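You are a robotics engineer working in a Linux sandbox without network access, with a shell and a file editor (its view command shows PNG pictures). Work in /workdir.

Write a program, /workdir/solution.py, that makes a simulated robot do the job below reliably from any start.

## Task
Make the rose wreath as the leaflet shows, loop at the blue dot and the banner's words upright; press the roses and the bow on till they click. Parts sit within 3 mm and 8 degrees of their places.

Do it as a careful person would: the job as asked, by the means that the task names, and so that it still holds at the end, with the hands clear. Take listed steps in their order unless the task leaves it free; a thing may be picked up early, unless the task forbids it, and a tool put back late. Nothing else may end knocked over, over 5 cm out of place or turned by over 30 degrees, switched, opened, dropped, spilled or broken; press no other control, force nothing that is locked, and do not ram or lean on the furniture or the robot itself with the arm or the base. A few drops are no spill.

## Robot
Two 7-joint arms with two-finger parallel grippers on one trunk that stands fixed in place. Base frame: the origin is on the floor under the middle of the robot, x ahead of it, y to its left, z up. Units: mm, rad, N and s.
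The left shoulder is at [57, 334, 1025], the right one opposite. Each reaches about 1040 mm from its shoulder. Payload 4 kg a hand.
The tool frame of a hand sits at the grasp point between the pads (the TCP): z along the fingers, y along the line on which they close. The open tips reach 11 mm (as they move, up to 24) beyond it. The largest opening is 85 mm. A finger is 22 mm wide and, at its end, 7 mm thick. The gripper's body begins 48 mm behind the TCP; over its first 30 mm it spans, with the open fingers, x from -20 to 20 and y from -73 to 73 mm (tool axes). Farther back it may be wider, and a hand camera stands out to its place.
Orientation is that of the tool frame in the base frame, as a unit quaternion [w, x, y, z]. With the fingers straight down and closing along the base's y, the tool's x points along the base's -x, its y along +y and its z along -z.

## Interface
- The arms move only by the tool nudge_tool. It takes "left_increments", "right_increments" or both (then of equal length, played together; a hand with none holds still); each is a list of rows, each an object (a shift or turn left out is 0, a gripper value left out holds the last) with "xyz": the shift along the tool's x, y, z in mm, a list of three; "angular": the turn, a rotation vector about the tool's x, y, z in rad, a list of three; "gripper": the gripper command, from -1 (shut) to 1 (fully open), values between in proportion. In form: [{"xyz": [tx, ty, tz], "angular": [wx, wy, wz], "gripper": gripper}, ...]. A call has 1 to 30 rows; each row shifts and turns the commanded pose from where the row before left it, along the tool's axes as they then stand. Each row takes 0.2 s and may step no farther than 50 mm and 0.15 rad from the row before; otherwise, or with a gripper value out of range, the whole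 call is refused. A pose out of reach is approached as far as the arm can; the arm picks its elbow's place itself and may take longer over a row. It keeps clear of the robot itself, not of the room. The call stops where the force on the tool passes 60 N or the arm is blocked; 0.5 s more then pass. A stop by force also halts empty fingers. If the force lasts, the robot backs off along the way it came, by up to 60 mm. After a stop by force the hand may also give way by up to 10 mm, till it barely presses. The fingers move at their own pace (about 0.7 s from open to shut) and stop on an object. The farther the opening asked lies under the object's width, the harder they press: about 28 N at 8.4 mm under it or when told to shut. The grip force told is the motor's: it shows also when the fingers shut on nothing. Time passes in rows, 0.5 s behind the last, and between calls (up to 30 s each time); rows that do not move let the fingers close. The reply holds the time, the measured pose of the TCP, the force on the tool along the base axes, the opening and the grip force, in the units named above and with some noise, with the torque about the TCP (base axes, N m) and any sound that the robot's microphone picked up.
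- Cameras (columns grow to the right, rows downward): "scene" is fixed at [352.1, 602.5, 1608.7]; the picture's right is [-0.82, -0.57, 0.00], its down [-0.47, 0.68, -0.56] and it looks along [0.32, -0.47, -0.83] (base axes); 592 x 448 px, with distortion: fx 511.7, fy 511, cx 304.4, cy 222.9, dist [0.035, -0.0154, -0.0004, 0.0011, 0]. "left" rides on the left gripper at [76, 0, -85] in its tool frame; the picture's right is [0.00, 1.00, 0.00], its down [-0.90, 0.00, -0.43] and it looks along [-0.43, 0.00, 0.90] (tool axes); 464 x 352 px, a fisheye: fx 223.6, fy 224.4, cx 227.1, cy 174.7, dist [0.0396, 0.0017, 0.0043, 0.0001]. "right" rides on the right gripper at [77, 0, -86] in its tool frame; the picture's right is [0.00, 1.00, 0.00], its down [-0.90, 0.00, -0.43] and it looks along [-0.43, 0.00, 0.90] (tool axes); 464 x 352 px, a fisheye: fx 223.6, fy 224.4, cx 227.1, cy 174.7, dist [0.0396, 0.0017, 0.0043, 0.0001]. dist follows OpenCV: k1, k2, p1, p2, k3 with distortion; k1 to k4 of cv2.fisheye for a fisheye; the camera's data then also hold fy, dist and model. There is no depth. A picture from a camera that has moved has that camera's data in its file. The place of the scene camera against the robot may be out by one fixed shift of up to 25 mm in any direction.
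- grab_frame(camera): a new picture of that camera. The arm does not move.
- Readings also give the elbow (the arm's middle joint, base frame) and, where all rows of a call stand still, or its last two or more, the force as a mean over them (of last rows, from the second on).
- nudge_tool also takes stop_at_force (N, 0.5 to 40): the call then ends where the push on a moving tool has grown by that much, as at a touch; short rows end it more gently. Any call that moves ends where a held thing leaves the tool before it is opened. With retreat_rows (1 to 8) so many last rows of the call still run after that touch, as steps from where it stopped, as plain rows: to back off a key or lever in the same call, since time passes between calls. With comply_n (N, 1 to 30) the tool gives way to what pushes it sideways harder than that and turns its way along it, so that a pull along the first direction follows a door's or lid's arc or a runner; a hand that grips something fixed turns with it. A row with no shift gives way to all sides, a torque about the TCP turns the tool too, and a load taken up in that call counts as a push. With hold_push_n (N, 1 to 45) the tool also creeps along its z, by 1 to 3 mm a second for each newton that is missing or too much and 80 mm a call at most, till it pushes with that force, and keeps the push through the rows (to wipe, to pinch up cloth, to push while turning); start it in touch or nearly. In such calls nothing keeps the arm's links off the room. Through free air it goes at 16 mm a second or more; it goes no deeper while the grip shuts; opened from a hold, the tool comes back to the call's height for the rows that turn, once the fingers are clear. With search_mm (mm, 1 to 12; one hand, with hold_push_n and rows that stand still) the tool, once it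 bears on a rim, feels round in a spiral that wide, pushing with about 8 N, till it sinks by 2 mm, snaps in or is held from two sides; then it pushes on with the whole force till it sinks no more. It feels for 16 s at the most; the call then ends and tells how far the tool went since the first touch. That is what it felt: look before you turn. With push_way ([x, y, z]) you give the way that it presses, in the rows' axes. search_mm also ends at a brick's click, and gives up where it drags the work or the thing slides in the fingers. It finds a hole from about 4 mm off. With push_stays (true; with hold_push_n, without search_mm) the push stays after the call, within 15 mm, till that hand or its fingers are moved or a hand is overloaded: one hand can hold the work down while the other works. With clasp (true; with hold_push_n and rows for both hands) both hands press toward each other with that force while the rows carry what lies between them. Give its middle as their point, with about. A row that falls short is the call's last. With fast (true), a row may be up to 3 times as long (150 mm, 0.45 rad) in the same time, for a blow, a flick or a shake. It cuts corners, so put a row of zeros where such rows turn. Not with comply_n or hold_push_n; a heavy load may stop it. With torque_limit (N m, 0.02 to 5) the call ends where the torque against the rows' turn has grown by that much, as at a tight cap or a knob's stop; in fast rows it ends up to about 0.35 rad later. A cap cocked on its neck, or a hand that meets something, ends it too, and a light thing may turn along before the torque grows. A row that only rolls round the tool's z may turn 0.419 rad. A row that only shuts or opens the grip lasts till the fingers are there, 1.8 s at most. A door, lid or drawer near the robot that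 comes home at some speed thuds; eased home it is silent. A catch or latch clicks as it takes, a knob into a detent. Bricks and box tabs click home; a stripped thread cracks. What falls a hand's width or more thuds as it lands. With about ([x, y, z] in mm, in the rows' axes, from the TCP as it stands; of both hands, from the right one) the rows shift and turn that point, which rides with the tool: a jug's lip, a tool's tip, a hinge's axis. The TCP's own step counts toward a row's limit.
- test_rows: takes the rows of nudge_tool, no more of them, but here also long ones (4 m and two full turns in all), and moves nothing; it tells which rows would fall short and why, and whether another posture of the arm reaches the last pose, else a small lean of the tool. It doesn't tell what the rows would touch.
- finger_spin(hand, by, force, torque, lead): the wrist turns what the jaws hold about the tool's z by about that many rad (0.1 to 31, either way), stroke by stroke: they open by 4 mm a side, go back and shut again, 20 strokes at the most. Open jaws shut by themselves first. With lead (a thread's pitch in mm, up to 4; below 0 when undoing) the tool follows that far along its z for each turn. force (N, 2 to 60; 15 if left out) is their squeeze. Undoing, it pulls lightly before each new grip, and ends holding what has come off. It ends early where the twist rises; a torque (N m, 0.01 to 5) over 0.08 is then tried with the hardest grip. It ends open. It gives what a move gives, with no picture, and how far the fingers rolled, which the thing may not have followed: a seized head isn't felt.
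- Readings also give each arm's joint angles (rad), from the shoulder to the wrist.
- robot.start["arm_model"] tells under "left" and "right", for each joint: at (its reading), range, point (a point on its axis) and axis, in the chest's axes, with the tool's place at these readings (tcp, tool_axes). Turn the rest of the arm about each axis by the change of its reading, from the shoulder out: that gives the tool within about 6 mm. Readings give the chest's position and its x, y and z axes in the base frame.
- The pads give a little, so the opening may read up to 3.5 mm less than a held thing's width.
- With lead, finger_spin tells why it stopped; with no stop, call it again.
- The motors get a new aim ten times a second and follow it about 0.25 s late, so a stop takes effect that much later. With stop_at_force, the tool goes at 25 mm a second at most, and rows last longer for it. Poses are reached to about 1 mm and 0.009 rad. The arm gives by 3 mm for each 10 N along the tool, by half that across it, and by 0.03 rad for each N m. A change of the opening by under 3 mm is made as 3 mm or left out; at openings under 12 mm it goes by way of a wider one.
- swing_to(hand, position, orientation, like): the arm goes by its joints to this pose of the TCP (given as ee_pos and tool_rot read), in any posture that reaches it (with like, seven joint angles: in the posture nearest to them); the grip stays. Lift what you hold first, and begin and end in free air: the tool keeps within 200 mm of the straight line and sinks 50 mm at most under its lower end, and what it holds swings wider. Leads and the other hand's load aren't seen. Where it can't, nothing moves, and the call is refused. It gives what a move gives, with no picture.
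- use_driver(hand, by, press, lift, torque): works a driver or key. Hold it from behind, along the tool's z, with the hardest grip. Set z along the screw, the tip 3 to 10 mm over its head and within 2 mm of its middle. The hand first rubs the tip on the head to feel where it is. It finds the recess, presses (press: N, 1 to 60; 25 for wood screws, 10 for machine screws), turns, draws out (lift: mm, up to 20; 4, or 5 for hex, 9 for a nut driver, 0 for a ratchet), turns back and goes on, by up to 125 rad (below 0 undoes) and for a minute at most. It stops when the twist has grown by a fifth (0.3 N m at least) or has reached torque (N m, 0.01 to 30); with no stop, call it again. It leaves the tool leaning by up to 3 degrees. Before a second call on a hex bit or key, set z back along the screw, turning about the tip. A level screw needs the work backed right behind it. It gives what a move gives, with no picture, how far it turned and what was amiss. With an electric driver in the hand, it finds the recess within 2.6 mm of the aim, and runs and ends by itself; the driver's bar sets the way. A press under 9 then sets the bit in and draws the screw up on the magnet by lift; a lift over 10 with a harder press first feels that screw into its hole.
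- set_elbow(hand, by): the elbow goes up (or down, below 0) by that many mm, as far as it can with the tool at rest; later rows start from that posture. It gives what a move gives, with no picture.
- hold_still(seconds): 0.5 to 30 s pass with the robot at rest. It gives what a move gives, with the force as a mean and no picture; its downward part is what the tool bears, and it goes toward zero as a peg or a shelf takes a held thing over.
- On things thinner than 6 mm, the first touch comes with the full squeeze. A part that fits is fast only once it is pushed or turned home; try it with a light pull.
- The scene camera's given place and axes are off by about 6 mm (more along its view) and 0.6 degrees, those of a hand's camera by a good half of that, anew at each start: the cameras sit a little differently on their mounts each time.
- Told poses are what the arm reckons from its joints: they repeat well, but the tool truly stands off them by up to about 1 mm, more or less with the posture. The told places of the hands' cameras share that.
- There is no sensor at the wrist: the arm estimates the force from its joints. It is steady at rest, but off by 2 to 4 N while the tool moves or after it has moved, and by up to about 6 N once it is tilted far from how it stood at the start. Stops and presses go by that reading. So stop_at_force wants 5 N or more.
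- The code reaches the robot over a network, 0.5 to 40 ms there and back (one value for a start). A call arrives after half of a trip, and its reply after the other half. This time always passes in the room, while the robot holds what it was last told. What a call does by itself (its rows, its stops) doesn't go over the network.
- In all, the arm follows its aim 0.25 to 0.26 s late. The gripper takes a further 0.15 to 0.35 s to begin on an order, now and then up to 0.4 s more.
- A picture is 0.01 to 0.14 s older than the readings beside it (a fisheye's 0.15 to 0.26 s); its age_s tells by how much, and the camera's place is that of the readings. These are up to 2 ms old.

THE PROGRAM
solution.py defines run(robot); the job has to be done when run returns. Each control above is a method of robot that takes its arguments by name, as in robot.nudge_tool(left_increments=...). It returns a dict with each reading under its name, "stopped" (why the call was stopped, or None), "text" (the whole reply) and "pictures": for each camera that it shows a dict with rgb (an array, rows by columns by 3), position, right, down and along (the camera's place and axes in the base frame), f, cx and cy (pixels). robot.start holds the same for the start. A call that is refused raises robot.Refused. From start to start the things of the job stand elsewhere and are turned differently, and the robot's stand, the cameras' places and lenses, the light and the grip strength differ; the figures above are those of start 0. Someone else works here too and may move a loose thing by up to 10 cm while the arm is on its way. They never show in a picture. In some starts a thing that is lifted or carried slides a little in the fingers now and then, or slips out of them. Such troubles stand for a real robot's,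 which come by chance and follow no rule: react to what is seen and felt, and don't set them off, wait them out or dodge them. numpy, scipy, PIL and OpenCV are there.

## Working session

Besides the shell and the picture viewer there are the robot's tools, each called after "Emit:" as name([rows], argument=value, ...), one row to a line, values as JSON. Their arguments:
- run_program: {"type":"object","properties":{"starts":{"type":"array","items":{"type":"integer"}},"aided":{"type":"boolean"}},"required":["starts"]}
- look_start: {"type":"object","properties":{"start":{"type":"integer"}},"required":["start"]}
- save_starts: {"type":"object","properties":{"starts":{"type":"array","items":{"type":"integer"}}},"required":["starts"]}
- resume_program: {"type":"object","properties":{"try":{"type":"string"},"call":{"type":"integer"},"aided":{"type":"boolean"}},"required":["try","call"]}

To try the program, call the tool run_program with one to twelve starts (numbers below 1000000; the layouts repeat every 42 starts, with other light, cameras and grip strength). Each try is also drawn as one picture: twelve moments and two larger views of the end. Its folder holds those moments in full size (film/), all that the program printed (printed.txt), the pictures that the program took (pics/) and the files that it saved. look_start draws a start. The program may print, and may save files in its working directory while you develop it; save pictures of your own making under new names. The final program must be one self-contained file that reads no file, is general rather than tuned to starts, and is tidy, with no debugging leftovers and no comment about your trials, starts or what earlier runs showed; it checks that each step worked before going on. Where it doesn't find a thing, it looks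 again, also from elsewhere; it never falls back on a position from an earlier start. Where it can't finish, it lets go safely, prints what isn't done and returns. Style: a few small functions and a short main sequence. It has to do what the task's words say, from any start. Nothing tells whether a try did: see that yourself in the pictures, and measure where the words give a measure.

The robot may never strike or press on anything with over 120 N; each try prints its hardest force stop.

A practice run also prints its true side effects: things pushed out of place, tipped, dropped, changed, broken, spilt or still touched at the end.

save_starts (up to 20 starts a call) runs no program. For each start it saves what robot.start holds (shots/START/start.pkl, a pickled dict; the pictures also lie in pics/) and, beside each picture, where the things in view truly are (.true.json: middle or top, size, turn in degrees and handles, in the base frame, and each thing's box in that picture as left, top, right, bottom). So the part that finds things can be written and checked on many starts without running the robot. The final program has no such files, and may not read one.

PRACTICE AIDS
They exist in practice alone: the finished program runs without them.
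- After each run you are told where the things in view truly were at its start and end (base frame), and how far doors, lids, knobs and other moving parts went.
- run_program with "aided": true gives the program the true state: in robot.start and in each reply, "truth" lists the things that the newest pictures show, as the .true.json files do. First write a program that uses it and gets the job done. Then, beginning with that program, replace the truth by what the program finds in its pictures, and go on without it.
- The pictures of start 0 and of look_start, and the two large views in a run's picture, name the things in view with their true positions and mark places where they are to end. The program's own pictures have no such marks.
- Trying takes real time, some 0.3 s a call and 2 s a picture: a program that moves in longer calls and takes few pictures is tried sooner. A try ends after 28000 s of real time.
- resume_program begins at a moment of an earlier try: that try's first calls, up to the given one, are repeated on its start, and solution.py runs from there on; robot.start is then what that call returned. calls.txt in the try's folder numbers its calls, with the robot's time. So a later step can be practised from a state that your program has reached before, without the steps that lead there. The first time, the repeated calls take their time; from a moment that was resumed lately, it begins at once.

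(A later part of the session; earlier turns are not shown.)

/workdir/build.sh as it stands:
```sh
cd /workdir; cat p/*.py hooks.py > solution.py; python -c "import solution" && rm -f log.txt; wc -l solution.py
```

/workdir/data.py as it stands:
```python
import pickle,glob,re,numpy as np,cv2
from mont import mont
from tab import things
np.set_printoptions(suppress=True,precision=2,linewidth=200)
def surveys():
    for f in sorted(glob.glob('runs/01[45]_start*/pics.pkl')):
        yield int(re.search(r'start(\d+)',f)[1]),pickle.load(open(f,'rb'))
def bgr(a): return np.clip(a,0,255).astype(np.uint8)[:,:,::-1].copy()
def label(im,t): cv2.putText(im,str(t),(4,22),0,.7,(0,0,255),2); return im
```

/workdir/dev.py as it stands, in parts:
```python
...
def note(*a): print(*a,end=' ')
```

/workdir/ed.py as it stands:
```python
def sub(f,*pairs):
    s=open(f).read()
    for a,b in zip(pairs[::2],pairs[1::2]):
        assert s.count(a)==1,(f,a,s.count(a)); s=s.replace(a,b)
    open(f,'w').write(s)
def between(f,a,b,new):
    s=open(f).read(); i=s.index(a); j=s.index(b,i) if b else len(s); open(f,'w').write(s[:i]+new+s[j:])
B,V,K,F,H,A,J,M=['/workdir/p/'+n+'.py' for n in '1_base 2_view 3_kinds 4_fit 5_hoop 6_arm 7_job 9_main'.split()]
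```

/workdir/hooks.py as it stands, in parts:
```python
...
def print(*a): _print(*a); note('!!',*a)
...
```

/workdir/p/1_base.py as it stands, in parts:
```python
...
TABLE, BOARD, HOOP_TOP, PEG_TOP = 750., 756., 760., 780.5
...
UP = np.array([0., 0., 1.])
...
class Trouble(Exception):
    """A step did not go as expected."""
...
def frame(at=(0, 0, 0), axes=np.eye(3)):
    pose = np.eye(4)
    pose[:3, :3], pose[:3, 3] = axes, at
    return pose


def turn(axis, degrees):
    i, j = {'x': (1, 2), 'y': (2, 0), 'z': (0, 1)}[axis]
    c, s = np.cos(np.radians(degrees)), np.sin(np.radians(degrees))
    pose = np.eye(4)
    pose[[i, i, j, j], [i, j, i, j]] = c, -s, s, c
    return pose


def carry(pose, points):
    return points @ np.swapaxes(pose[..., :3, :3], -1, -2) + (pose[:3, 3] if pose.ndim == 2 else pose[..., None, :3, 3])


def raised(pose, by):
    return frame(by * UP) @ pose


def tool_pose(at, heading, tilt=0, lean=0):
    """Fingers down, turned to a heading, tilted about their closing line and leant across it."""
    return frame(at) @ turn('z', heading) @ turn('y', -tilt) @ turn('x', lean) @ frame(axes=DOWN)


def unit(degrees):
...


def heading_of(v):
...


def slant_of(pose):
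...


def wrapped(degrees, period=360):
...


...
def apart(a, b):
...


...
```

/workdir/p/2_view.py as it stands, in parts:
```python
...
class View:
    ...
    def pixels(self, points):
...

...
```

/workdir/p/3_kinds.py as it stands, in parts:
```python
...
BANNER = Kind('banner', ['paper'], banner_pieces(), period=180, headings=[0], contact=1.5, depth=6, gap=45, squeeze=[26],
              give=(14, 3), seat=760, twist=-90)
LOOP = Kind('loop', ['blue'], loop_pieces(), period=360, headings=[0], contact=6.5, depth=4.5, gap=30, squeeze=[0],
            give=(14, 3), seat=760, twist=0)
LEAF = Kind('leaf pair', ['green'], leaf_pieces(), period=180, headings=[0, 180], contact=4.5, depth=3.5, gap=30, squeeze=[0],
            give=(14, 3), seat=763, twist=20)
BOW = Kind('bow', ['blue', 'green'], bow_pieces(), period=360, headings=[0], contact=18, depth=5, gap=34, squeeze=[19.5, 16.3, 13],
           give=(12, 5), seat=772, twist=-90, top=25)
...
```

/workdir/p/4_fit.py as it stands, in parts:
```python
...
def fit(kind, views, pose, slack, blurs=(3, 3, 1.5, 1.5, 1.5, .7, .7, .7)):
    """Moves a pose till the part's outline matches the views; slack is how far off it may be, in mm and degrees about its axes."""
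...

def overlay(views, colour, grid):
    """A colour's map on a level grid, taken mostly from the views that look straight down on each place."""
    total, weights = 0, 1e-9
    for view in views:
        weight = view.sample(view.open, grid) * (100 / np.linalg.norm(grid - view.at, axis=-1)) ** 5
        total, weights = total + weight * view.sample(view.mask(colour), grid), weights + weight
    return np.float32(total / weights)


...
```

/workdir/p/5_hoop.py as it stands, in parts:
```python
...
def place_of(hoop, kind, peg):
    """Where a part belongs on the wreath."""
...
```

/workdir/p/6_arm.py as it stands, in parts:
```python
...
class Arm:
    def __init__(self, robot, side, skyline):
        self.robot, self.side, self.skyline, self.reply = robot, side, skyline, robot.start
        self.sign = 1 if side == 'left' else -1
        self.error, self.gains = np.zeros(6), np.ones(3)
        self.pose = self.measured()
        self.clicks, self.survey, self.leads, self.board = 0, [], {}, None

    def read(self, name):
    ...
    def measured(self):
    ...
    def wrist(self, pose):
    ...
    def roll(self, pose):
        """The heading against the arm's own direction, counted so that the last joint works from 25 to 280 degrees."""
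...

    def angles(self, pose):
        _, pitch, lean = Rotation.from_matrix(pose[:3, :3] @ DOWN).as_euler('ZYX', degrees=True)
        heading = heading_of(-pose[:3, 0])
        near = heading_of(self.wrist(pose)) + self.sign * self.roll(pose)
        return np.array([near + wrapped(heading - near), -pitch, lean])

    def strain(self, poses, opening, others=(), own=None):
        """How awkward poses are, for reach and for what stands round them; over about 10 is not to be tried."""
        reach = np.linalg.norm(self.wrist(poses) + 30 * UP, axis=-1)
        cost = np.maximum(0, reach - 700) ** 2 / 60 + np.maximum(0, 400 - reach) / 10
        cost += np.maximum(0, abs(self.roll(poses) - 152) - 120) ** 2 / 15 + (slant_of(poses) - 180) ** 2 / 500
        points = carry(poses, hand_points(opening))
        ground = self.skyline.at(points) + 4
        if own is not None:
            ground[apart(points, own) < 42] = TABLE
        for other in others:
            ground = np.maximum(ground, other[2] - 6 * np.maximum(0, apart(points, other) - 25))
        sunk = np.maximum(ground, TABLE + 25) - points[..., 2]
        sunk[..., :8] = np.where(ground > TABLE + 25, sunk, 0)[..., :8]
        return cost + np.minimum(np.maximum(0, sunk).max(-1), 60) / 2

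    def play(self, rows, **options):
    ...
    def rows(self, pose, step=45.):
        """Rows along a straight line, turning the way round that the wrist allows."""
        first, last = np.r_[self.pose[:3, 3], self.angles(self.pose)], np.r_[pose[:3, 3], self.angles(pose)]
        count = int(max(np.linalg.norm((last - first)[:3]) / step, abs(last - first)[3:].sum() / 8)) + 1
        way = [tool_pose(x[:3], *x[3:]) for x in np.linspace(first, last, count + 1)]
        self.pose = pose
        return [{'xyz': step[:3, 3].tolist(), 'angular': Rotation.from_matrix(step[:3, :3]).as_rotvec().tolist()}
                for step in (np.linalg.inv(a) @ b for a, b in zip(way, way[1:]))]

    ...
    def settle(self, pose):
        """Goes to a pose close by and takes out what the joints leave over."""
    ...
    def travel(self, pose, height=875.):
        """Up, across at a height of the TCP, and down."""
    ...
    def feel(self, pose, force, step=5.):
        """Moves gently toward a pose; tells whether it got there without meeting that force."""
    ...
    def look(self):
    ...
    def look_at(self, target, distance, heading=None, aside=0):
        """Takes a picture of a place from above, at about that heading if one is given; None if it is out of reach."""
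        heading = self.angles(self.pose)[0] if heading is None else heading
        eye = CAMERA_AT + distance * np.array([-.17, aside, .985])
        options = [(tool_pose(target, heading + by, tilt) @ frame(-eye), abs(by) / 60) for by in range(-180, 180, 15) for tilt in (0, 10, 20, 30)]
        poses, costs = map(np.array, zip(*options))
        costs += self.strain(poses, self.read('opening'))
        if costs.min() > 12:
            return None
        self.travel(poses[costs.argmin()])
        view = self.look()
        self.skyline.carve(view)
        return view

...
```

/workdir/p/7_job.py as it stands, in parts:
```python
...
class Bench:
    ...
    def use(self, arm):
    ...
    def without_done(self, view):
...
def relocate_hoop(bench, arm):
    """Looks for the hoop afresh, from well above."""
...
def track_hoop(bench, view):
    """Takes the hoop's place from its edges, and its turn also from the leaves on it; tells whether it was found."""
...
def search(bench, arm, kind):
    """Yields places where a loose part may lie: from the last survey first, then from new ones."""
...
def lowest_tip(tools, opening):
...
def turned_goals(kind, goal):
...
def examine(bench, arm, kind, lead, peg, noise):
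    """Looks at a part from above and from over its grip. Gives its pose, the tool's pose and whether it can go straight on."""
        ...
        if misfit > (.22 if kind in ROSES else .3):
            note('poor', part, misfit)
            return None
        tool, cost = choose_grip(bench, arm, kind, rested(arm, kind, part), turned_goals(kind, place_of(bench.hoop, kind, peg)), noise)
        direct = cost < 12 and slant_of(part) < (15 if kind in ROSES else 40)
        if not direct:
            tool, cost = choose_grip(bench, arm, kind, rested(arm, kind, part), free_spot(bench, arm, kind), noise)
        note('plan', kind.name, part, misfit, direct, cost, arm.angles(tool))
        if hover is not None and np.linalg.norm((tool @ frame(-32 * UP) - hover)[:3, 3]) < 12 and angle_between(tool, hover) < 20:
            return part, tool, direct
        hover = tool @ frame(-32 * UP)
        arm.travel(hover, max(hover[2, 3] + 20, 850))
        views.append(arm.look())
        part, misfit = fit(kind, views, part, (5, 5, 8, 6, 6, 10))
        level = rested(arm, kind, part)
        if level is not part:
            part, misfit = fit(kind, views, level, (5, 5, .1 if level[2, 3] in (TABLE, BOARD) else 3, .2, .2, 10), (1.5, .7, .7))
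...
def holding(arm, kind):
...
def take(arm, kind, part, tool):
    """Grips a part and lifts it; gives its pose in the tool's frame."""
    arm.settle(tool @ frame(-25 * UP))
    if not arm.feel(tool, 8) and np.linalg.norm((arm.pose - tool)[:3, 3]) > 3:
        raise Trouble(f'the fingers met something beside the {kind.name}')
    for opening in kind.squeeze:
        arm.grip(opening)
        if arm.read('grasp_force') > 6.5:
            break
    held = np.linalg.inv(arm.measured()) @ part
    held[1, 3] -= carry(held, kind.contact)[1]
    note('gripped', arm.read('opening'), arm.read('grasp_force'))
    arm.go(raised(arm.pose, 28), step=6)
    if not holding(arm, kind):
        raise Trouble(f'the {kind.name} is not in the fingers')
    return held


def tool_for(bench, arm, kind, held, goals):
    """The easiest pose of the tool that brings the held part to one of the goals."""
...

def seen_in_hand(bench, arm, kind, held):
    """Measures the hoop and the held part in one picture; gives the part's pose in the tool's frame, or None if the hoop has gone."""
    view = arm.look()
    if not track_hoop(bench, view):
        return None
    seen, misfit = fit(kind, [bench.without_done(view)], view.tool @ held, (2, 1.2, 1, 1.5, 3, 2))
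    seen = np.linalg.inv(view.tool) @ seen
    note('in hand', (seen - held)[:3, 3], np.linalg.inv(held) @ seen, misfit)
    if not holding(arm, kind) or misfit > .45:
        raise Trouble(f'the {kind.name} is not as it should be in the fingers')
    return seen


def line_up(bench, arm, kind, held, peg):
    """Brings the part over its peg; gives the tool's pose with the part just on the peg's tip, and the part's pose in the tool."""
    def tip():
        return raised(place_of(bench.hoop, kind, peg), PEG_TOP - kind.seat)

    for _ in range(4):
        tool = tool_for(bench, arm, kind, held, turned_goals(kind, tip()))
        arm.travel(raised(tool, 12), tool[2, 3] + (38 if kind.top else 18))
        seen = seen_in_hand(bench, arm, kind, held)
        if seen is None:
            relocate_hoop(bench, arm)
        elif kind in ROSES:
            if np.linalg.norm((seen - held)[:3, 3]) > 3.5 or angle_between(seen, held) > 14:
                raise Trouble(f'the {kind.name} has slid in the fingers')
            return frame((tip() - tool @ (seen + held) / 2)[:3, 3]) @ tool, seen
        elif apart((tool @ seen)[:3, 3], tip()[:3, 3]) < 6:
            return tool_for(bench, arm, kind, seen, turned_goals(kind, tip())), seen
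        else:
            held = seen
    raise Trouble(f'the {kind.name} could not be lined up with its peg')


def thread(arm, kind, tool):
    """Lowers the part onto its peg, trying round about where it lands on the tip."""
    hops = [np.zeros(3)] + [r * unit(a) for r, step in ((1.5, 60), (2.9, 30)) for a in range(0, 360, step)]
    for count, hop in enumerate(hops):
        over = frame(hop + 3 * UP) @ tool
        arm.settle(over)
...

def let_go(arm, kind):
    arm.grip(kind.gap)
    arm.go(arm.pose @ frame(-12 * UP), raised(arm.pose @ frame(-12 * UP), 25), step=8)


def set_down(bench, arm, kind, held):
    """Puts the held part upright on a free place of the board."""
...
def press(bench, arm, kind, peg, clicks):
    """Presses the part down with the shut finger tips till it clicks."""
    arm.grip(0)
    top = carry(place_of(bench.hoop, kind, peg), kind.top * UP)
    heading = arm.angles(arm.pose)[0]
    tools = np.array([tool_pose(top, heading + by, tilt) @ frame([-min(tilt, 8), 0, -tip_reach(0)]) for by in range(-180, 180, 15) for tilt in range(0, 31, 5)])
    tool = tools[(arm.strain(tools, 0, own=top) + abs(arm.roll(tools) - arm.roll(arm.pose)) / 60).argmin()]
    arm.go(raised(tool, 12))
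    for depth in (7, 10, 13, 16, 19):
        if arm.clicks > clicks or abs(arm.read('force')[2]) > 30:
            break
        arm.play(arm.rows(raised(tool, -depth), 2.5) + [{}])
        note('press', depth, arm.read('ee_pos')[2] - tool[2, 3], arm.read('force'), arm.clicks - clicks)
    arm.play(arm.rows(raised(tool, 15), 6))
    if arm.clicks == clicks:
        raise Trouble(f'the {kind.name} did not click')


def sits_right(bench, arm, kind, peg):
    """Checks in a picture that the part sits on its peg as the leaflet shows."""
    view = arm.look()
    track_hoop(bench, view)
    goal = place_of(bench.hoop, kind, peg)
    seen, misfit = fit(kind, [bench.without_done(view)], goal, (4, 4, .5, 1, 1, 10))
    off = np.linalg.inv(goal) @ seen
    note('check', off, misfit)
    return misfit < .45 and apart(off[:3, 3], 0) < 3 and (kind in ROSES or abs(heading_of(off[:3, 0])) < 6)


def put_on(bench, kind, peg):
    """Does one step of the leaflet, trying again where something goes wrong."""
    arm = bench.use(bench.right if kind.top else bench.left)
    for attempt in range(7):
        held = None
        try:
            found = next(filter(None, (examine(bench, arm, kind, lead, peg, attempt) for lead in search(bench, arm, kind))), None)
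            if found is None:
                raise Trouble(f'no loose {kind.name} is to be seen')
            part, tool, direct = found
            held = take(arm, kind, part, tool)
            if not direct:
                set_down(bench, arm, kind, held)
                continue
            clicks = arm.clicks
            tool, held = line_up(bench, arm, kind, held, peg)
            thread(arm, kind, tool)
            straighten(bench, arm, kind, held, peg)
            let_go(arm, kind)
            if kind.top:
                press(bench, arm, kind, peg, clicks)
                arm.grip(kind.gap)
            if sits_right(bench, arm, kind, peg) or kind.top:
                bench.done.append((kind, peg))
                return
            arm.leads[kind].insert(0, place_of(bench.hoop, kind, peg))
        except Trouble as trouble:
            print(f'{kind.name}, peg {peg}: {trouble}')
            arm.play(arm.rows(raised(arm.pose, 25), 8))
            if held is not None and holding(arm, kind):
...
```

View /workdir/v/b.png

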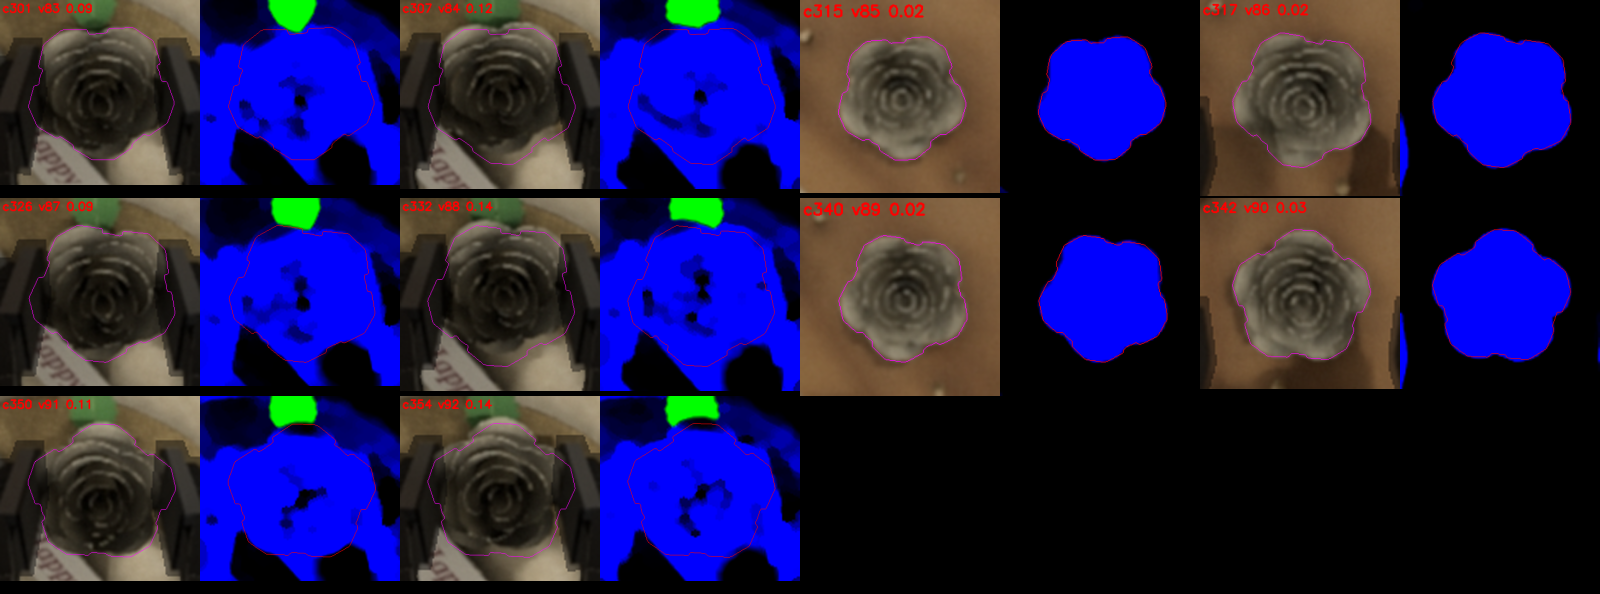

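```bash
cd /workdir && python - <<'E'
from ed import *
between(A,'    def angles(self, pose):','    def strain(','''    def heading(self, pose):
        return heading_of(self.wrist(pose)) + self.sign * self.roll(pose)

    def angles(self, pose):
        """The tool's spin, counted the way round that the wrist allows, and its slant about the base's x and y; in degrees."""
        slant = Rotation.align_vectors(-pose[:3, 2], UP)[0]
        spin = heading_of(slant.inv().apply(-pose[:3, 0]))
        return np.r_[self.heading(pose) + wrapped(spin - self.heading(pose)), slant.as_rotvec(degrees=True)[:2]]

''')
sub(A,"way = [tool_pose(x[:3], *x[3:]) for x in np.linspace(first, last, count + 1)]",
"way = [frame(x[:3], Rotation.from_rotvec([*x[4:], 0], degrees=True).as_matrix()) @ tool_pose([0, 0, 0], x[3])\n               for x in np.linspace(first, last, count + 1)]",
"heading = self.angles(self.pose)[0] if heading is None else heading","heading = self.heading(self.pose) if heading is None else heading",
"self.clicks, self.survey,","self.clicks, self.at_grip, self.survey,","= 0, [], {}, None","= 0, None, [], {}, None")
sub(J,"heading = arm.angles(arm.pose)[0]","heading = arm.heading(arm.pose)",
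"    note('gripped',","    arm.at_grip = arm.look() if kind in ROSES else None\n    note('gripped',")
sub(F,'def overlay(','''def drift(before, after, pixel):
    """By how many pixels the pattern round a pixel has moved between two pictures, and how alike they are there."""
    def pattern(view, size):
        light = np.log(cv2.getRectSubPix(view.raw.sum(-1), (size, size), tuple(map(float, pixel))) + 20)
        return np.tanh(15 * (cv2.GaussianBlur(light, (0, 0), 1) - cv2.GaussianBlur(light, (0, 0), 2.5)))

    _, likeness, _, at = cv2.minMaxLoc(cv2.matchTemplate(pattern(after, 65), pattern(before, 45), cv2.TM_CCOEFF_NORMED))
    return apart(at, 10), likeness


def overlay(''')
between(J,'def seen_in_hand(','def let_go(','''def seen_in_hand(bench, arm, kind, held):
    """Measures the hoop and the held part in one picture; gives the part's pose in the tool's frame, or None if the hoop has gone."""
    view = arm.look()
    if not holding(arm, kind):
        raise Trouble(f'the {kind.name} has left the fingers')
    if not track_hoop(bench, view):
        return None
    seen, misfit = fit(kind, [bench.without_done(view)], view.tool @ held, (2, 1.2, 1, 1.5, 3, 2))
    seen = np.linalg.inv(view.tool) @ seen
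    note('in hand', (seen - held)[:3, 3], np.linalg.inv(held) @ seen, misfit)
    if kind in ROSES:
        moved, likeness = drift(arm.at_grip, view, view.pixels(carry(view.tool @ held, 30 * UP)))
        note('drift', moved, likeness)
        seen, misfit = held, moved > 3.5 or likeness < .2
    if misfit > .45:
        raise Trouble(f'the {kind.name} has slid in the fingers')
    return seen


def line_up(bench, arm, kind, held, peg):
    """Brings the part over its peg; gives the tool's pose with the part just on the peg's tip, and the part's pose in the tool."""
    def over_tip():
        return tool_for(bench, arm, kind, held, turned_goals(kind, raised(place_of(bench.hoop, kind, peg), PEG_TOP - kind.seat)))

    for _ in range(4):
        tool = over_tip()
        arm.travel(raised(tool, 12), tool[2, 3] + (38 if kind.top else 18))
        seen = seen_in_hand(bench, arm, kind, held)
        if seen is None:
            relocate_hoop(bench, arm)
            continue
        held = seen
        if apart(over_tip()[:3, 3], tool[:3, 3]) < 6:
            return over_tip(), held
    raise Trouble(f'the {kind.name} could not be lined up with its peg')


def thread(arm, kind, tool):
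    """Lowers the part onto its peg, trying round about where it lands on the tip."""
    hops = [np.zeros(3)] + [r * unit(a) for r, step in ((1.5, 60), (2.9, 30)) for a in range(0, 360, step)]
    for count, hop in enumerate(hops):
        arm.settle(frame(hop + 3 * UP) @ tool)
        over = arm.pose
        arm.play(arm.rows(raised(over, -6.5), 1.2) + [{}, {}])
        lag = arm.read('ee_pos')[2] - arm.pose[2, 3]
        note('probe', count, hop @ tool[:3, :3], lag, arm.read('force'))
        if not holding(arm, kind):
            break
        if lag < 1.3:
            down = raised(over, kind.seat - PEG_TOP - 3 + (1.5 if kind.top else .3))
            floor = TABLE + 1.5 if kind is BANNER else kind.seat + .7
            down = raised(down, max(0, floor - lowest_tip(down, kind.squeeze[-1])))
            arm.feel(down, 7, 2.5)
            note('seated', arm.read('ee_pos')[2] - down[2, 3], arm.read('force'))
            if arm.read('ee_pos')[2] - down[2, 3] < (3 if kind.top else 6):
                return
        arm.play(arm.rows(over, 4))
    raise Trouble(f'the {kind.name} does not go onto its peg')


def straighten(bench, arm, kind, held, peg):
    """Makes sure that the held part is round its peg, and turns it to where it has to point."""
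    seen = seen_in_hand(bench, arm, kind, held)
    goal = place_of(bench.hoop, kind, peg)
    part = None if seen is None else arm.measured() @ seen
    note('on peg', None if seen is None else np.linalg.inv(goal) @ part)
    if part is None or apart(part[:3, 3], goal[:3, 3]) > 5 or slant_of(part) > 18:
        raise Trouble(f'the {kind.name} is not on its peg')
    twist = wrapped(heading_of(goal[:3, 0]) - heading_of(part[:3, 0]), kind.period)
    if kind in (LOOP, LEAF, BOW) and abs(twist) > 2:
        arm.play(arm.rows(frame(part[:3, 3]) @ turn('z', twist) @ frame(-part[:3, 3]) @ arm.pose))


''')
between(J,'def sits_right(',None,'''def sits_right(bench, arm, kind, peg):
    """Checks in a picture that the part sits on its peg as the leaflet shows."""
    view = arm.look()
    track_hoop(bench, view)
    goal = place_of(bench.hoop, kind, peg)
    seen, misfit = fit(kind, [bench.without_done(view)], raised(goal, 1.5 * bool(kind.top)), (4, 4, .1, 1, 1, 10))
    off = np.linalg.inv(goal) @ seen
    note('check', off, misfit)
    if kind in ROSES:
        return misfit < .6 and apart(off[:3, 3], 0) < 7
    return misfit < .45 and apart(off[:3, 3], 0) < 3 and abs(heading_of(off[:3, 0])) < 6


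def bring(bench, arm, kind, peg, attempt):
    """Finds a part and lets it go on its peg; tells whether it did, or had only to stand it up first."""
    found = next(filter(None, (examine(bench, arm, kind, lead, peg, attempt) for lead in search(bench, arm, kind))), None)
    if found is None:
        raise Trouble(f'no loose {kind.name} is to be seen')
    part, tool, direct = found
    arm.leads[kind].insert(0, part)
    held = take(arm, kind, part, tool)
    arm.leads[kind].pop(0)
    clicks = arm.clicks
    try:
        if direct:
            tool, held = line_up(bench, arm, kind, held, peg)
            thread(arm, kind, tool)
            if arm.clicks == clicks:
                straighten(bench, arm, kind, held, peg)
            let_go(arm, kind)
            return True
    except Trouble as trouble:
        print(f'{kind.name}, peg {peg}: {trouble}')
        arm.play(arm.rows(raised(arm.pose, 25), 8))
    if holding(arm, kind):
        set_down(bench, arm, kind, held)
    else:
        arm.leads[kind].insert(0, frame(arm.pose[:3, 3] * [1, 1, 0] + BOARD * UP))
    return False


def put_on(bench, kind, peg):
    """Does one step of the leaflet, trying again where something goes wrong."""
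    arm = bench.use(bench.right if kind.top else bench.left)
    for attempt in range(8):
        try:
            clicks = arm.clicks
            if bring(bench, arm, kind, peg, attempt):
                arm.leads[kind].insert(0, place_of(bench.hoop, kind, peg))
                if arm.clicks == clicks and not sits_right(bench, arm, kind, peg):
                    raise Trouble(f'the {kind.name} does not sit right')
                if kind.top:
                    press(bench, arm, kind, peg, clicks)
                arm.leads[kind].pop(0)
                bench.done.append((kind, peg))
                return
        except Trouble as trouble:
            print(f'{kind.name}, peg {peg}: {trouble}')
            arm.play(arm.rows(raised(arm.pose, 25), 8))
    raise Trouble(f'the {kind.name} for peg {peg} could not be put on')


''')
sub(J,'''        if hover is not None and np''','''        if cost > 40:
            return None
        if hover is not None and np''')
E
sh build.sh; cat > st.py <<'E'
import re,glob,sys
for f in sorted(glob.glob(f'/workdir/runs/{sys.argv[1]}*/log.txt'),key=lambda f:(f[14:17],int(re.search(r'start(\d+)',f)[1]))):
    o=[]; t=open(f).read()
    for blk in t.split('===== ')[1:]:
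        p=re.findall(r'probe (\d+) \[(.*?)\]',blk); s=re.findall(r'seated (\S+)',blk); n=blk.count('gripped')
        o.append(blk[0]+(p[-1][0] if p else '-')+('(%s)'%s[-1] if s and abs(float(s[-1]))>1.5 else '')+'*'*(n-1)+'!'*blk.count('!!'))
    print(f[14:-8],*o,re.findall(r'end t (\d+)',t))
E
python - <<'E'
import sys; sys.path.insert(0,'/workdir')
from dev import *
class R: start={'right_ee_pos':[500,-200,900],'right_tool_rot':[0,0,1,0]}
a=Arm(R,'right',None)
for h,t,l in ((-28,20,0),(-119,-15,0),(-200,30,20),(-10,0,0)):
    p=tool_pose([600,-100,850],h,t,l); x=a.angles(p); q=frame(p[:3,3],Rotation.from_rotvec([*x[1:],0],degrees=True).as_matrix())@tool_pose([0,0,0],x[0]); print(x,abs(p-q).max())
E
```

```text
1165 solution.py
[-28.    -9.39 -17.66] 2.220446049250313e-16
[-119.     13.12   -7.27] 3.885780586188048e-16
[-194.59   -9.82   34.15] 3.885780586188048e-16
[-10.   0.   0.] 5.551115123125783e-17
```

Emit:
run_program(starts=[0,2,17,4,36,5])

```text
start 0: the program ran to its end; ended at 1017 s after 761 calls; force stops 0; side effects: none; picture: runs/023_start0/film.png
truly, at the start (base frame, mm): wreath hoop middle [693.0, 67.0, 765.0], turned -90.0 degrees; greeting banner middle [790.0, 344.0, 769.0], turned -93.0 degrees; hanging loop middle [691.0, 260.0, 769.0], turned 177.0 degrees; leaf pair middle [585.0, 447.0, 768.0], turned -93.0 degrees; leaf pair middle [580.0, 355.0, 768.0], turned -93.0 degrees; leaf pair middle [575.0, 263.0, 768.0], turned -93.0 degrees; leaf pair middle [643.0, 444.0, 768.0], turned -93.0 degrees; leaf pair middle [638.0, 352.0, 768.0], turned -93.0 degrees; leaf pair middle [633.0, 260.0, 768.0], turned -93.0 degrees; leaf pair middle [701.0, 441.0, 768.0], turned -93.0 degrees; leaf pair middle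 [696.0, 349.0, 768.0], turned -93.0 degrees; wreath rose middle [674.0, -269.0, 774.0], turned 123.0 degrees; wreath rose middle [574.0, -117.0, 774.0], turned 135.0 degrees; wreath rose middle [833.0, -239.0, 774.0], turned 122.0 degrees; wreath rose middle [586.0, -329.0, 774.0], turned -95.0 degrees; wreath rose middle [662.0, -356.0, 774.0], turned -17.0 degrees
truly, at the end (base frame, mm): wreath hoop middle [610.0, 66.0, 765.0], turned -94.0 degrees; greeting banner middle [626.0, 66.0, 761.0], turned -94.0 degrees; hanging loop middle [721.0, 60.0, 765.0], turned -92.0 degrees; leaf pair middle [521.0, 40.0, 767.0], turned -144.0 degrees; leaf pair middle [620.0, -26.0, 767.0], turned -64.0 degrees; leaf pair middle [677.0, 2.0, 767.0], turned -24.0 degrees; leaf pair middle [569.0, 149.0, 767.0], turned -44.0 degrees; leaf pair middle [558.0, -11.0, 767.0], turned 76.0 degrees; leaf pair middle [685.0, 121.0, 767.0], turned -124.0 degrees; wreath rose middle [685.0, 121.0, 789.0], turned 20.0 degrees; wreath rose middle [632.0, 156.0, 789.0], turned -12.0 degrees; wreath rose middle [677.0, 2.0, 789.0], turned 136.0 degrees; wreath rose middle [620.0, -26.0, 789.0], turned -42.0 degrees; wreath rose middle [521.0, 40.0, 789.0], turned 21.0 degrees; wreath rose middle [558.0, -11.0, 789.0], turned -40.0 degrees; wreath rose middle [525.0, 104.0, 789.0], turned -70.0 degrees
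bow, peg 0: the bow does not sit right
bow, peg 0: no loose bow is to be seen
bow, peg 0: no loose bow is to be seen
bow, peg 0: no loose bow is to be seen
bow, peg 0: no loose bow is to be seen
bow, peg 0: no loose bow is to be seen
bow, peg 0: no loose bow is to be seen
bow, peg 0: no loose bow is to be seen
Stopped: the bow for peg 0 could not be put on

start 2: the program ran to its end; ended at 1244 s after 949 calls; force stops 0; side effects: none; picture: runs/023_start2/film.png
truly, at the start (base frame, mm): wreath hoop middle [519.0, -136.0, 765.0], turned -93.0 degrees; greeting banner middle [649.0, 158.0, 769.0], turned -88.0 degrees; hanging loop middle [557.0, 66.0, 769.0], turned -178.0 degrees; leaf pair middle [436.0, 244.0, 768.0], turned -88.0 degrees; leaf pair middle [439.0, 152.0, 768.0], turned -88.0 degrees; leaf pair middle [441.0, 60.0, 768.0], turned -88.0 degrees; leaf pair middle [494.0, 246.0, 768.0], turned -88.0 degrees; leaf pair middle [497.0, 154.0, 768.0], turned -88.0 degrees; leaf pair middle [499.0, 62.0, 768.0], turned -88.0 degrees; leaf pair middle [552.0, 247.0, 768.0], turned -88.0 degrees; leaf pair middle [555.0, 155.0, 768.0], turned -88.0 degrees; wreath rose middle [559.0, -482.0, 774.0], turned -108.0 degrees; wreath rose middle [402.0, -351.0, 774.0], turned 127.0 degrees; wreath rose middle [594.0, -383.0, 774.0], turned 169.0 degrees; wreath rose middle [399.0, -509.0, 774.0], turned 176.0 degrees; wreath rose middle [533.0, -570.0, 774.0], turned -132.0 degrees
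truly, at the end (base frame, mm): wreath hoop middle [520.0, -140.0, 765.0], turned -94.0 degrees; greeting banner middle [536.0, -141.0, 761.0], turned -94.0 degrees; hanging loop middle [631.0, -149.0, 765.0], turned -94.0 degrees; leaf pair middle [543.0, -51.0, 767.0], turned -84.0 degrees; leaf pair middle [431.0, -166.0, 767.0], turned -144.0 degrees; leaf pair middle [587.0, -205.0, 767.0], turned -24.0 degrees; leaf pair middle [530.0, -233.0, 767.0], turned -64.0 degrees; leaf pair middle [480.0, -57.0, 767.0], turned -43.0 degrees; leaf pair middle [595.0, -86.0, 767.0], turned -123.0 degrees; leaf pair middle [435.0, -103.0, 767.0], turned 175.0 degrees; leaf pair middle [468.0, -217.0, 767.0], turned -105.0 degrees; wreath rose middle [596.0, -86.0, 789.0], turned -73.0 degrees; wreath rose middle [543.0, -50.0, 789.0], turned 151.0 degrees; wreath rose middle [587.0, -205.0, 789.0], turned -178.0 degrees; wreath rose middle [530.0, -233.0, 789.0], turned -130.0 degrees; wreath rose middle [431.0, -166.0, 789.0], turned -75.0 degrees
white rose, peg 6: no loose white rose is to be seen
white rose, peg 6: no loose white rose is to be seen
white rose, peg 6: no loose white rose is to be seen
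bow, peg 0: the bow does not sit right
bow, peg 0: no loose bow is to be seen
bow, peg 0: no loose bow is to be seen
bow, peg 0: no loose bow is to be seen
bow, peg 0: no loose bow is to be seen
bow, peg 0: no loose bow is to be seen
bow, peg 0: no loose bow is to be seen
bow, peg 0: no loose bow is to be seen
Stopped: the bow for peg 0 could not be put on

start 17: the program ran to its end; ended at 809 s after 588 calls; force stops 0; side effects: none; picture: runs/023_start17/film.png
truly, at the start (base frame, mm): wreath hoop middle [578.0, 70.0, 765.0], turned -92.0 degrees; greeting banner middle [635.0, 355.0, 769.0], turned -90.0 degrees; hanging loop middle [541.0, 266.0, 769.0], turned 180.0 degrees; leaf pair middle [425.0, 447.0, 768.0], turned -90.0 degrees; leaf pair middle [425.0, 355.0, 768.0], turned -90.0 degrees; leaf pair middle [425.0, 263.0, 768.0], turned -90.0 degrees; leaf pair middle [483.0, 447.0, 768.0], turned -90.0 degrees; leaf pair middle [483.0, 355.0, 768.0], turned -90.0 degrees; leaf pair middle [483.0, 263.0, 768.0], turned -90.0 degrees; leaf pair middle [541.0, 447.0, 768.0], turned -90.0 degrees; leaf pair middle [541.0, 355.0, 768.0], turned -90.0 degrees; wreath rose middle [487.0, -181.0, 774.0], turned -104.0 degrees; wreath rose middle [437.0, -110.0, 774.0], turned 94.0 degrees; wreath rose middle [610.0, -249.0, 774.0], turned -99.0 degrees; wreath rose middle [462.0, -299.0, 774.0], turned -15.0 degrees; wreath rose middle [544.0, -276.0, 774.0], turned -104.0 degrees
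truly, at the end (base frame, mm): wreath hoop middle [580.0, 73.0, 765.0], turned -92.0 degrees; greeting banner middle [596.0, 72.0, 761.0], turned -92.0 degrees; hanging loop middle [691.0, 68.0, 765.0], turned -95.0 degrees; leaf pair middle [491.0, 44.0, 767.0], turned -142.0 degrees; leaf pair middle [494.0, 108.0, 767.0], turned -1.0 degrees; leaf pair middle [530.0, -6.0, 767.0], turned 77.0 degrees; leaf pair middle [592.0, -19.0, 767.0], turned -63.0 degrees; leaf pair middle [648.0, 10.0, 767.0], turned -22.0 degrees; leaf pair middle [653.0, 129.0, 767.0], turned -122.0 degrees; wreath rose middle [654.0, 130.0, 789.0], turned 169.0 degrees; wreath rose middle [491.0, 45.0, 789.0], turned 109.0 degrees; wreath rose middle [537.0, 155.0, 789.0], turned -68.0 degrees; wreath rose middle [494.0, 108.0, 789.0], turned -64.0 degrees; wreath rose middle [600.0, 164.0, 789.0], turned -75.0 degrees; wreath rose middle [530.0, -6.0, 789.0], turned 106.0 degrees; wreath rose middle [592.0, -19.0, 789.0], turned 46.0 degrees
pink rose, peg 5: the pink rose is not on its peg

start 4: the program ran to its end; ended at 1026 s after 766 calls; force stops 0; side effects: none; picture: runs/023_start4/film.png
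truly, at the start (base frame, mm): wreath hoop middle [642.0, 68.0, 765.0], turned -90.0 degrees; greeting banner middle [681.0, 356.0, 769.0], turned -90.0 degrees; hanging loop middle [587.0, 267.0, 769.0], turned 180.0 degrees; leaf pair middle [472.0, 448.0, 768.0], turned -90.0 degrees; leaf pair middle [471.0, 356.0, 768.0], turned -90.0 degrees; leaf pair middle [471.0, 264.0, 768.0], turned -90.0 degrees; leaf pair middle [530.0, 448.0, 768.0], turned -90.0 degrees; leaf pair middle [529.0, 356.0, 768.0], turned -90.0 degrees; leaf pair middle [529.0, 264.0, 768.0], turned -90.0 degrees; leaf pair middle [588.0, 448.0, 768.0], turned -90.0 degrees; leaf pair middle [587.0, 356.0, 768.0], turned -90.0 degrees; wreath rose middle [573.0, -214.0, 774.0], turned 180.0 degrees; wreath rose middle [450.0, -157.0, 774.0], turned 178.0 degrees; wreath rose middle [638.0, -214.0, 774.0], turned -105.0 degrees; wreath rose middle [478.0, -373.0, 774.0], turned 109.0 degrees; wreath rose middle [550.0, -363.0, 774.0], turned -76.0 degrees
truly, at the end (base frame, mm): wreath hoop middle [605.0, 68.0, 765.0], turned -92.0 degrees; greeting banner middle [622.0, 67.0, 761.0], turned -92.0 degrees; hanging loop middle [717.0, 64.0, 765.0], turned -92.0 degrees; leaf pair middle [674.0, 6.0, 767.0], turned -22.0 degrees; leaf pair middle [556.0, -11.0, 767.0], turned -104.0 degrees; leaf pair middle [517.0, 39.0, 767.0], turned -142.0 degrees; leaf pair middle [562.0, 150.0, 767.0], turned -41.0 degrees; leaf pair middle [625.0, 158.0, 767.0], turned 98.0 degrees; leaf pair middle [619.0, -24.0, 767.0], turned -62.0 degrees; leaf pair middle [519.0, 103.0, 767.0], turned -2.0 degrees; leaf pair middle [679.0, 125.0, 767.0], turned -126.0 degrees; wreath rose middle [679.0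, 125.0, 789.0], turned 94.0 degrees; wreath rose middle [625.0, 159.0, 789.0], turned 32.0 degrees; wreath rose middle [675.0, 6.0, 789.0], turned -91.0 degrees; wreath rose middle [618.0, -24.0, 789.0], turned 159.0 degrees; wreath rose middle [517.0, 39.0, 789.0], turned -32.0 degrees
bow, peg 0: the bow does not sit right
bow, peg 0: no loose bow is to be seen
bow, peg 0: no loose bow is to be seen
bow, peg 0: no loose bow is to be seen
bow, peg 0: no loose bow is to be seen
bow, peg 0: no loose bow is to be seen
bow, peg 0: no loose bow is to be seen
Stopped: the bow for peg 0 could not be put on

start 36: the program ran to its end; ended at 777 s after 559 calls; force stops 0; side effects: none; picture: runs/023_start36/film.png
truly, at the start (base frame, mm): wreath hoop middle [651.0, 64.0, 765.0], turned -85.0 degrees; greeting banner middle [742.0, 350.0, 769.0], turned -92.0 degrees; hanging loop middle [645.0, 264.0, 769.0], turned 178.0 degrees; leaf pair middle [535.0, 448.0, 768.0], turned -92.0 degrees; leaf pair middle [532.0, 356.0, 768.0], turned -92.0 degrees; leaf pair middle [529.0, 264.0, 768.0], turned -92.0 degrees; leaf pair middle [593.0, 446.0, 768.0], turned -92.0 degrees; leaf pair middle [590.0, 354.0, 768.0], turned -92.0 degrees; leaf pair middle [587.0, 262.0, 768.0], turned -92.0 degrees; leaf pair middle [651.0, 444.0, 768.0], turned -92.0 degrees; leaf pair middle [648.0, 353.0, 768.0], turned -92.0 degrees; wreath rose middle [631.0, -256.0, 774.0], turned 55.0 degrees; wreath rose middle [571.0, -153.0, 774.0], turned -90.0 degrees; wreath rose middle [784.0, -260.0, 774.0], turned 5.0 degrees; wreath rose middle [480.0, -356.0, 768.0], turned -64.0 degrees; wreath rose middle [645.0, -362.0, 774.0], turned 46.0 degrees
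truly, at the end (base frame, mm): wreath hoop middle [610.0, 66.0, 765.0], turned -85.0 degrees; greeting banner middle [626.0, 68.0, 761.0], turned -85.0 degrees; hanging loop middle [721.0, 76.0, 765.0], turned -85.0 degrees; leaf pair middle [520.0, 91.0, 767.0], turned -175.0 degrees; leaf pair middle [525.0, 27.0, 767.0], turned -135.0 degrees; leaf pair middle [633.0, -24.0, 767.0], turned -55.0 degrees; leaf pair middle [685.0, 12.0, 767.0], turned -16.0 degrees; leaf pair middle [570.0, -19.0, 767.0], turned -96.0 degrees; leaf pair middle [676.0, 132.0, 767.0], turned -116.0 degrees; wreath rose middle [676.0, 131.0, 789.0], turned -40.0 degrees; wreath rose middle [618.0, 159.0, 789.0], turned 142.0 degrees; wreath rose middle [784.0, -260.0, 774.0], turned 5.0 degrees; wreath rose middle [480.0, -356.0, 768.0], turned -64.0 degrees; wreath rose middle [571.0, -269.0, 771.0], turned -49.0 degrees; wreath rose middle [570.0, -18.0, 789.0], turned -77.0 degrees; wreath rose middle [660.0, -105.0, 774.0], turned 6.0 degrees
pink rose, peg 2: the pink rose did not click
pink rose, peg 2: the pink rose has slid in the fingers
pink rose, peg 2: the pink rose has slid in the fingers
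pink rose, peg 2: the right arm did not get to [618. 159. 827.]
pink rose, peg 2: the right arm did not get to [ 630. -198.  803.]
pink rose, peg 2: the right arm did not get to [617. 158. 827.]
pink rose, peg 2: the right arm did not get to [ 580. -288.  803.]
pink rose, peg 2: no loose pink rose is to be seen
pink rose, peg 2: no loose pink rose is to be seen
pink rose, peg 2: no loose pink rose is to be seen
Stopped: the pink rose for peg 2 could not be put on

start 5: the program ran to its end; ended at 758 s after 568 calls; force stops 0; side effects: none; picture: runs/023_start5/film.png
truly, at the start (base frame, mm): wreath hoop middle [537.0, -86.0, 765.0], turned -86.0 degrees; greeting banner middle [635.0, 205.0, 769.0], turned -90.0 degrees; hanging loop middle [541.0, 116.0, 769.0], turned 180.0 degrees; leaf pair middle [425.0, 297.0, 768.0], turned -90.0 degrees; leaf pair middle [425.0, 205.0, 768.0], turned -90.0 degrees; leaf pair middle [425.0, 113.0, 768.0], turned -90.0 degrees; leaf pair middle [483.0, 297.0, 768.0], turned -90.0 degrees; leaf pair middle [483.0, 205.0, 768.0], turned -90.0 degrees; leaf pair middle [483.0, 113.0, 768.0], turned -90.0 degrees; leaf pair middle [541.0, 297.0, 768.0], turned -90.0 degrees; leaf pair middle [541.0, 205.0, 768.0], turned -90.0 degrees; wreath rose middle [563.0, -384.0, 774.0], turned 45.0 degrees; wreath rose middle [428.0, -257.0, 774.0], turned -128.0 degrees; wreath rose middle [663.0, -386.0, 774.0], turned 59.0 degrees; wreath rose middle [472.0, -489.0, 774.0], turned -177.0 degrees; wreath rose middle [545.0, -485.0, 774.0], turned -90.0 degrees
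truly, at the end (base frame, mm): wreath hoop middle [534.0, -90.0, 765.0], turned -87.0 degrees; greeting banner middle [550.0, -89.0, 761.0], turned -88.0 degrees; hanging loop middle [646.0, -85.0, 765.0], turned -87.0 degrees; leaf pair middle [484.0, -12.0, 767.0], turned -37.0 degrees; leaf pair middle [446.0, -62.0, 767.0], turned -177.0 degrees; leaf pair middle [449.0, -126.0, 767.0], turned -138.0 degrees; leaf pair middle [554.0, -181.0, 767.0], turned -57.0 degrees; leaf pair middle [492.0, -173.0, 767.0], turned -97.0 degrees; leaf pair middle [608.0, -146.0, 767.0], turned -17.0 degrees; leaf pair middle [602.0, -27.0, 767.0], turned -118.0 degrees; leaf pair middle [546.0, 3.0, 767.0], turned -77.0 degrees; wreath rose middle [603.0, -27.0, 789.0], turned 76.0 degrees; wreath rose middle [449.0, -126.0, 789.0], turned -113.0 degrees; wreath rose middle [425.0, 49.0, 768.0], turned 42.0 degrees; wreath rose middle [472.0, -489.0, 774.0], turned -177.0 degrees; wreath rose middle [546.0, 2.0, 789.0], turned -45.0 degrees
yellow rose, peg 3: the yellow rose does not go onto its peg
yellow rose, peg 3: the yellow rose has slid in the fingers
yellow rose, peg 3: the yellow rose has slid in the fingers
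yellow rose, peg 3: the yellow rose has slid in the fingers
yellow rose, peg 3: the yellow rose has slid in the fingers
yellow rose, peg 3: the yellow rose has slid in the fingers
yellow rose, peg 3: no loose yellow rose is to be seen
yellow rose, peg 3: no loose yellow rose is to be seen
Stopped: the yellow rose for peg 3 could not be put on
```

```bash
cd /workdir; python st.py 023
```

```text
023_start0 b0 l0 l0 l0 l0 l3 l0 l0 l0 l0 w0 w0 p0 p4 y4 y0 r4 r0 b0!!!!!!!!! ['1017']
023_start2 b0 l0 l2 l0 l1 l1 l0 l0 l0 l0 w0 w0*!!! p0 p0 y0 y0 r4 r5 b3!!!!!!!!! ['1244']
023_start4 b0 l0 l0 l0 l0 l0 l0 l0 l0 l0 w0 w0 p4 p4 y3 y0 r4 r4 b2*!!!!!!!! ['1026']
023_start5 b0 l0 l0 l2 l0 l0 l0 l0 l0 l0 w0 w5 p0 p0 y0*****!!!!!!!!! ['757']
023_start17 b0 l0 l0 l0 l0 l0 l0 l0 l0 l0 w3 w0 p0 p0*! y0 y0 r3 r0 b5 ['808']
023_start36 b0 l0 l0 l0 l0 l0 l0 l0 l0 l0 w0 w0 p0****!!!!!!!!!!! ['777']
```

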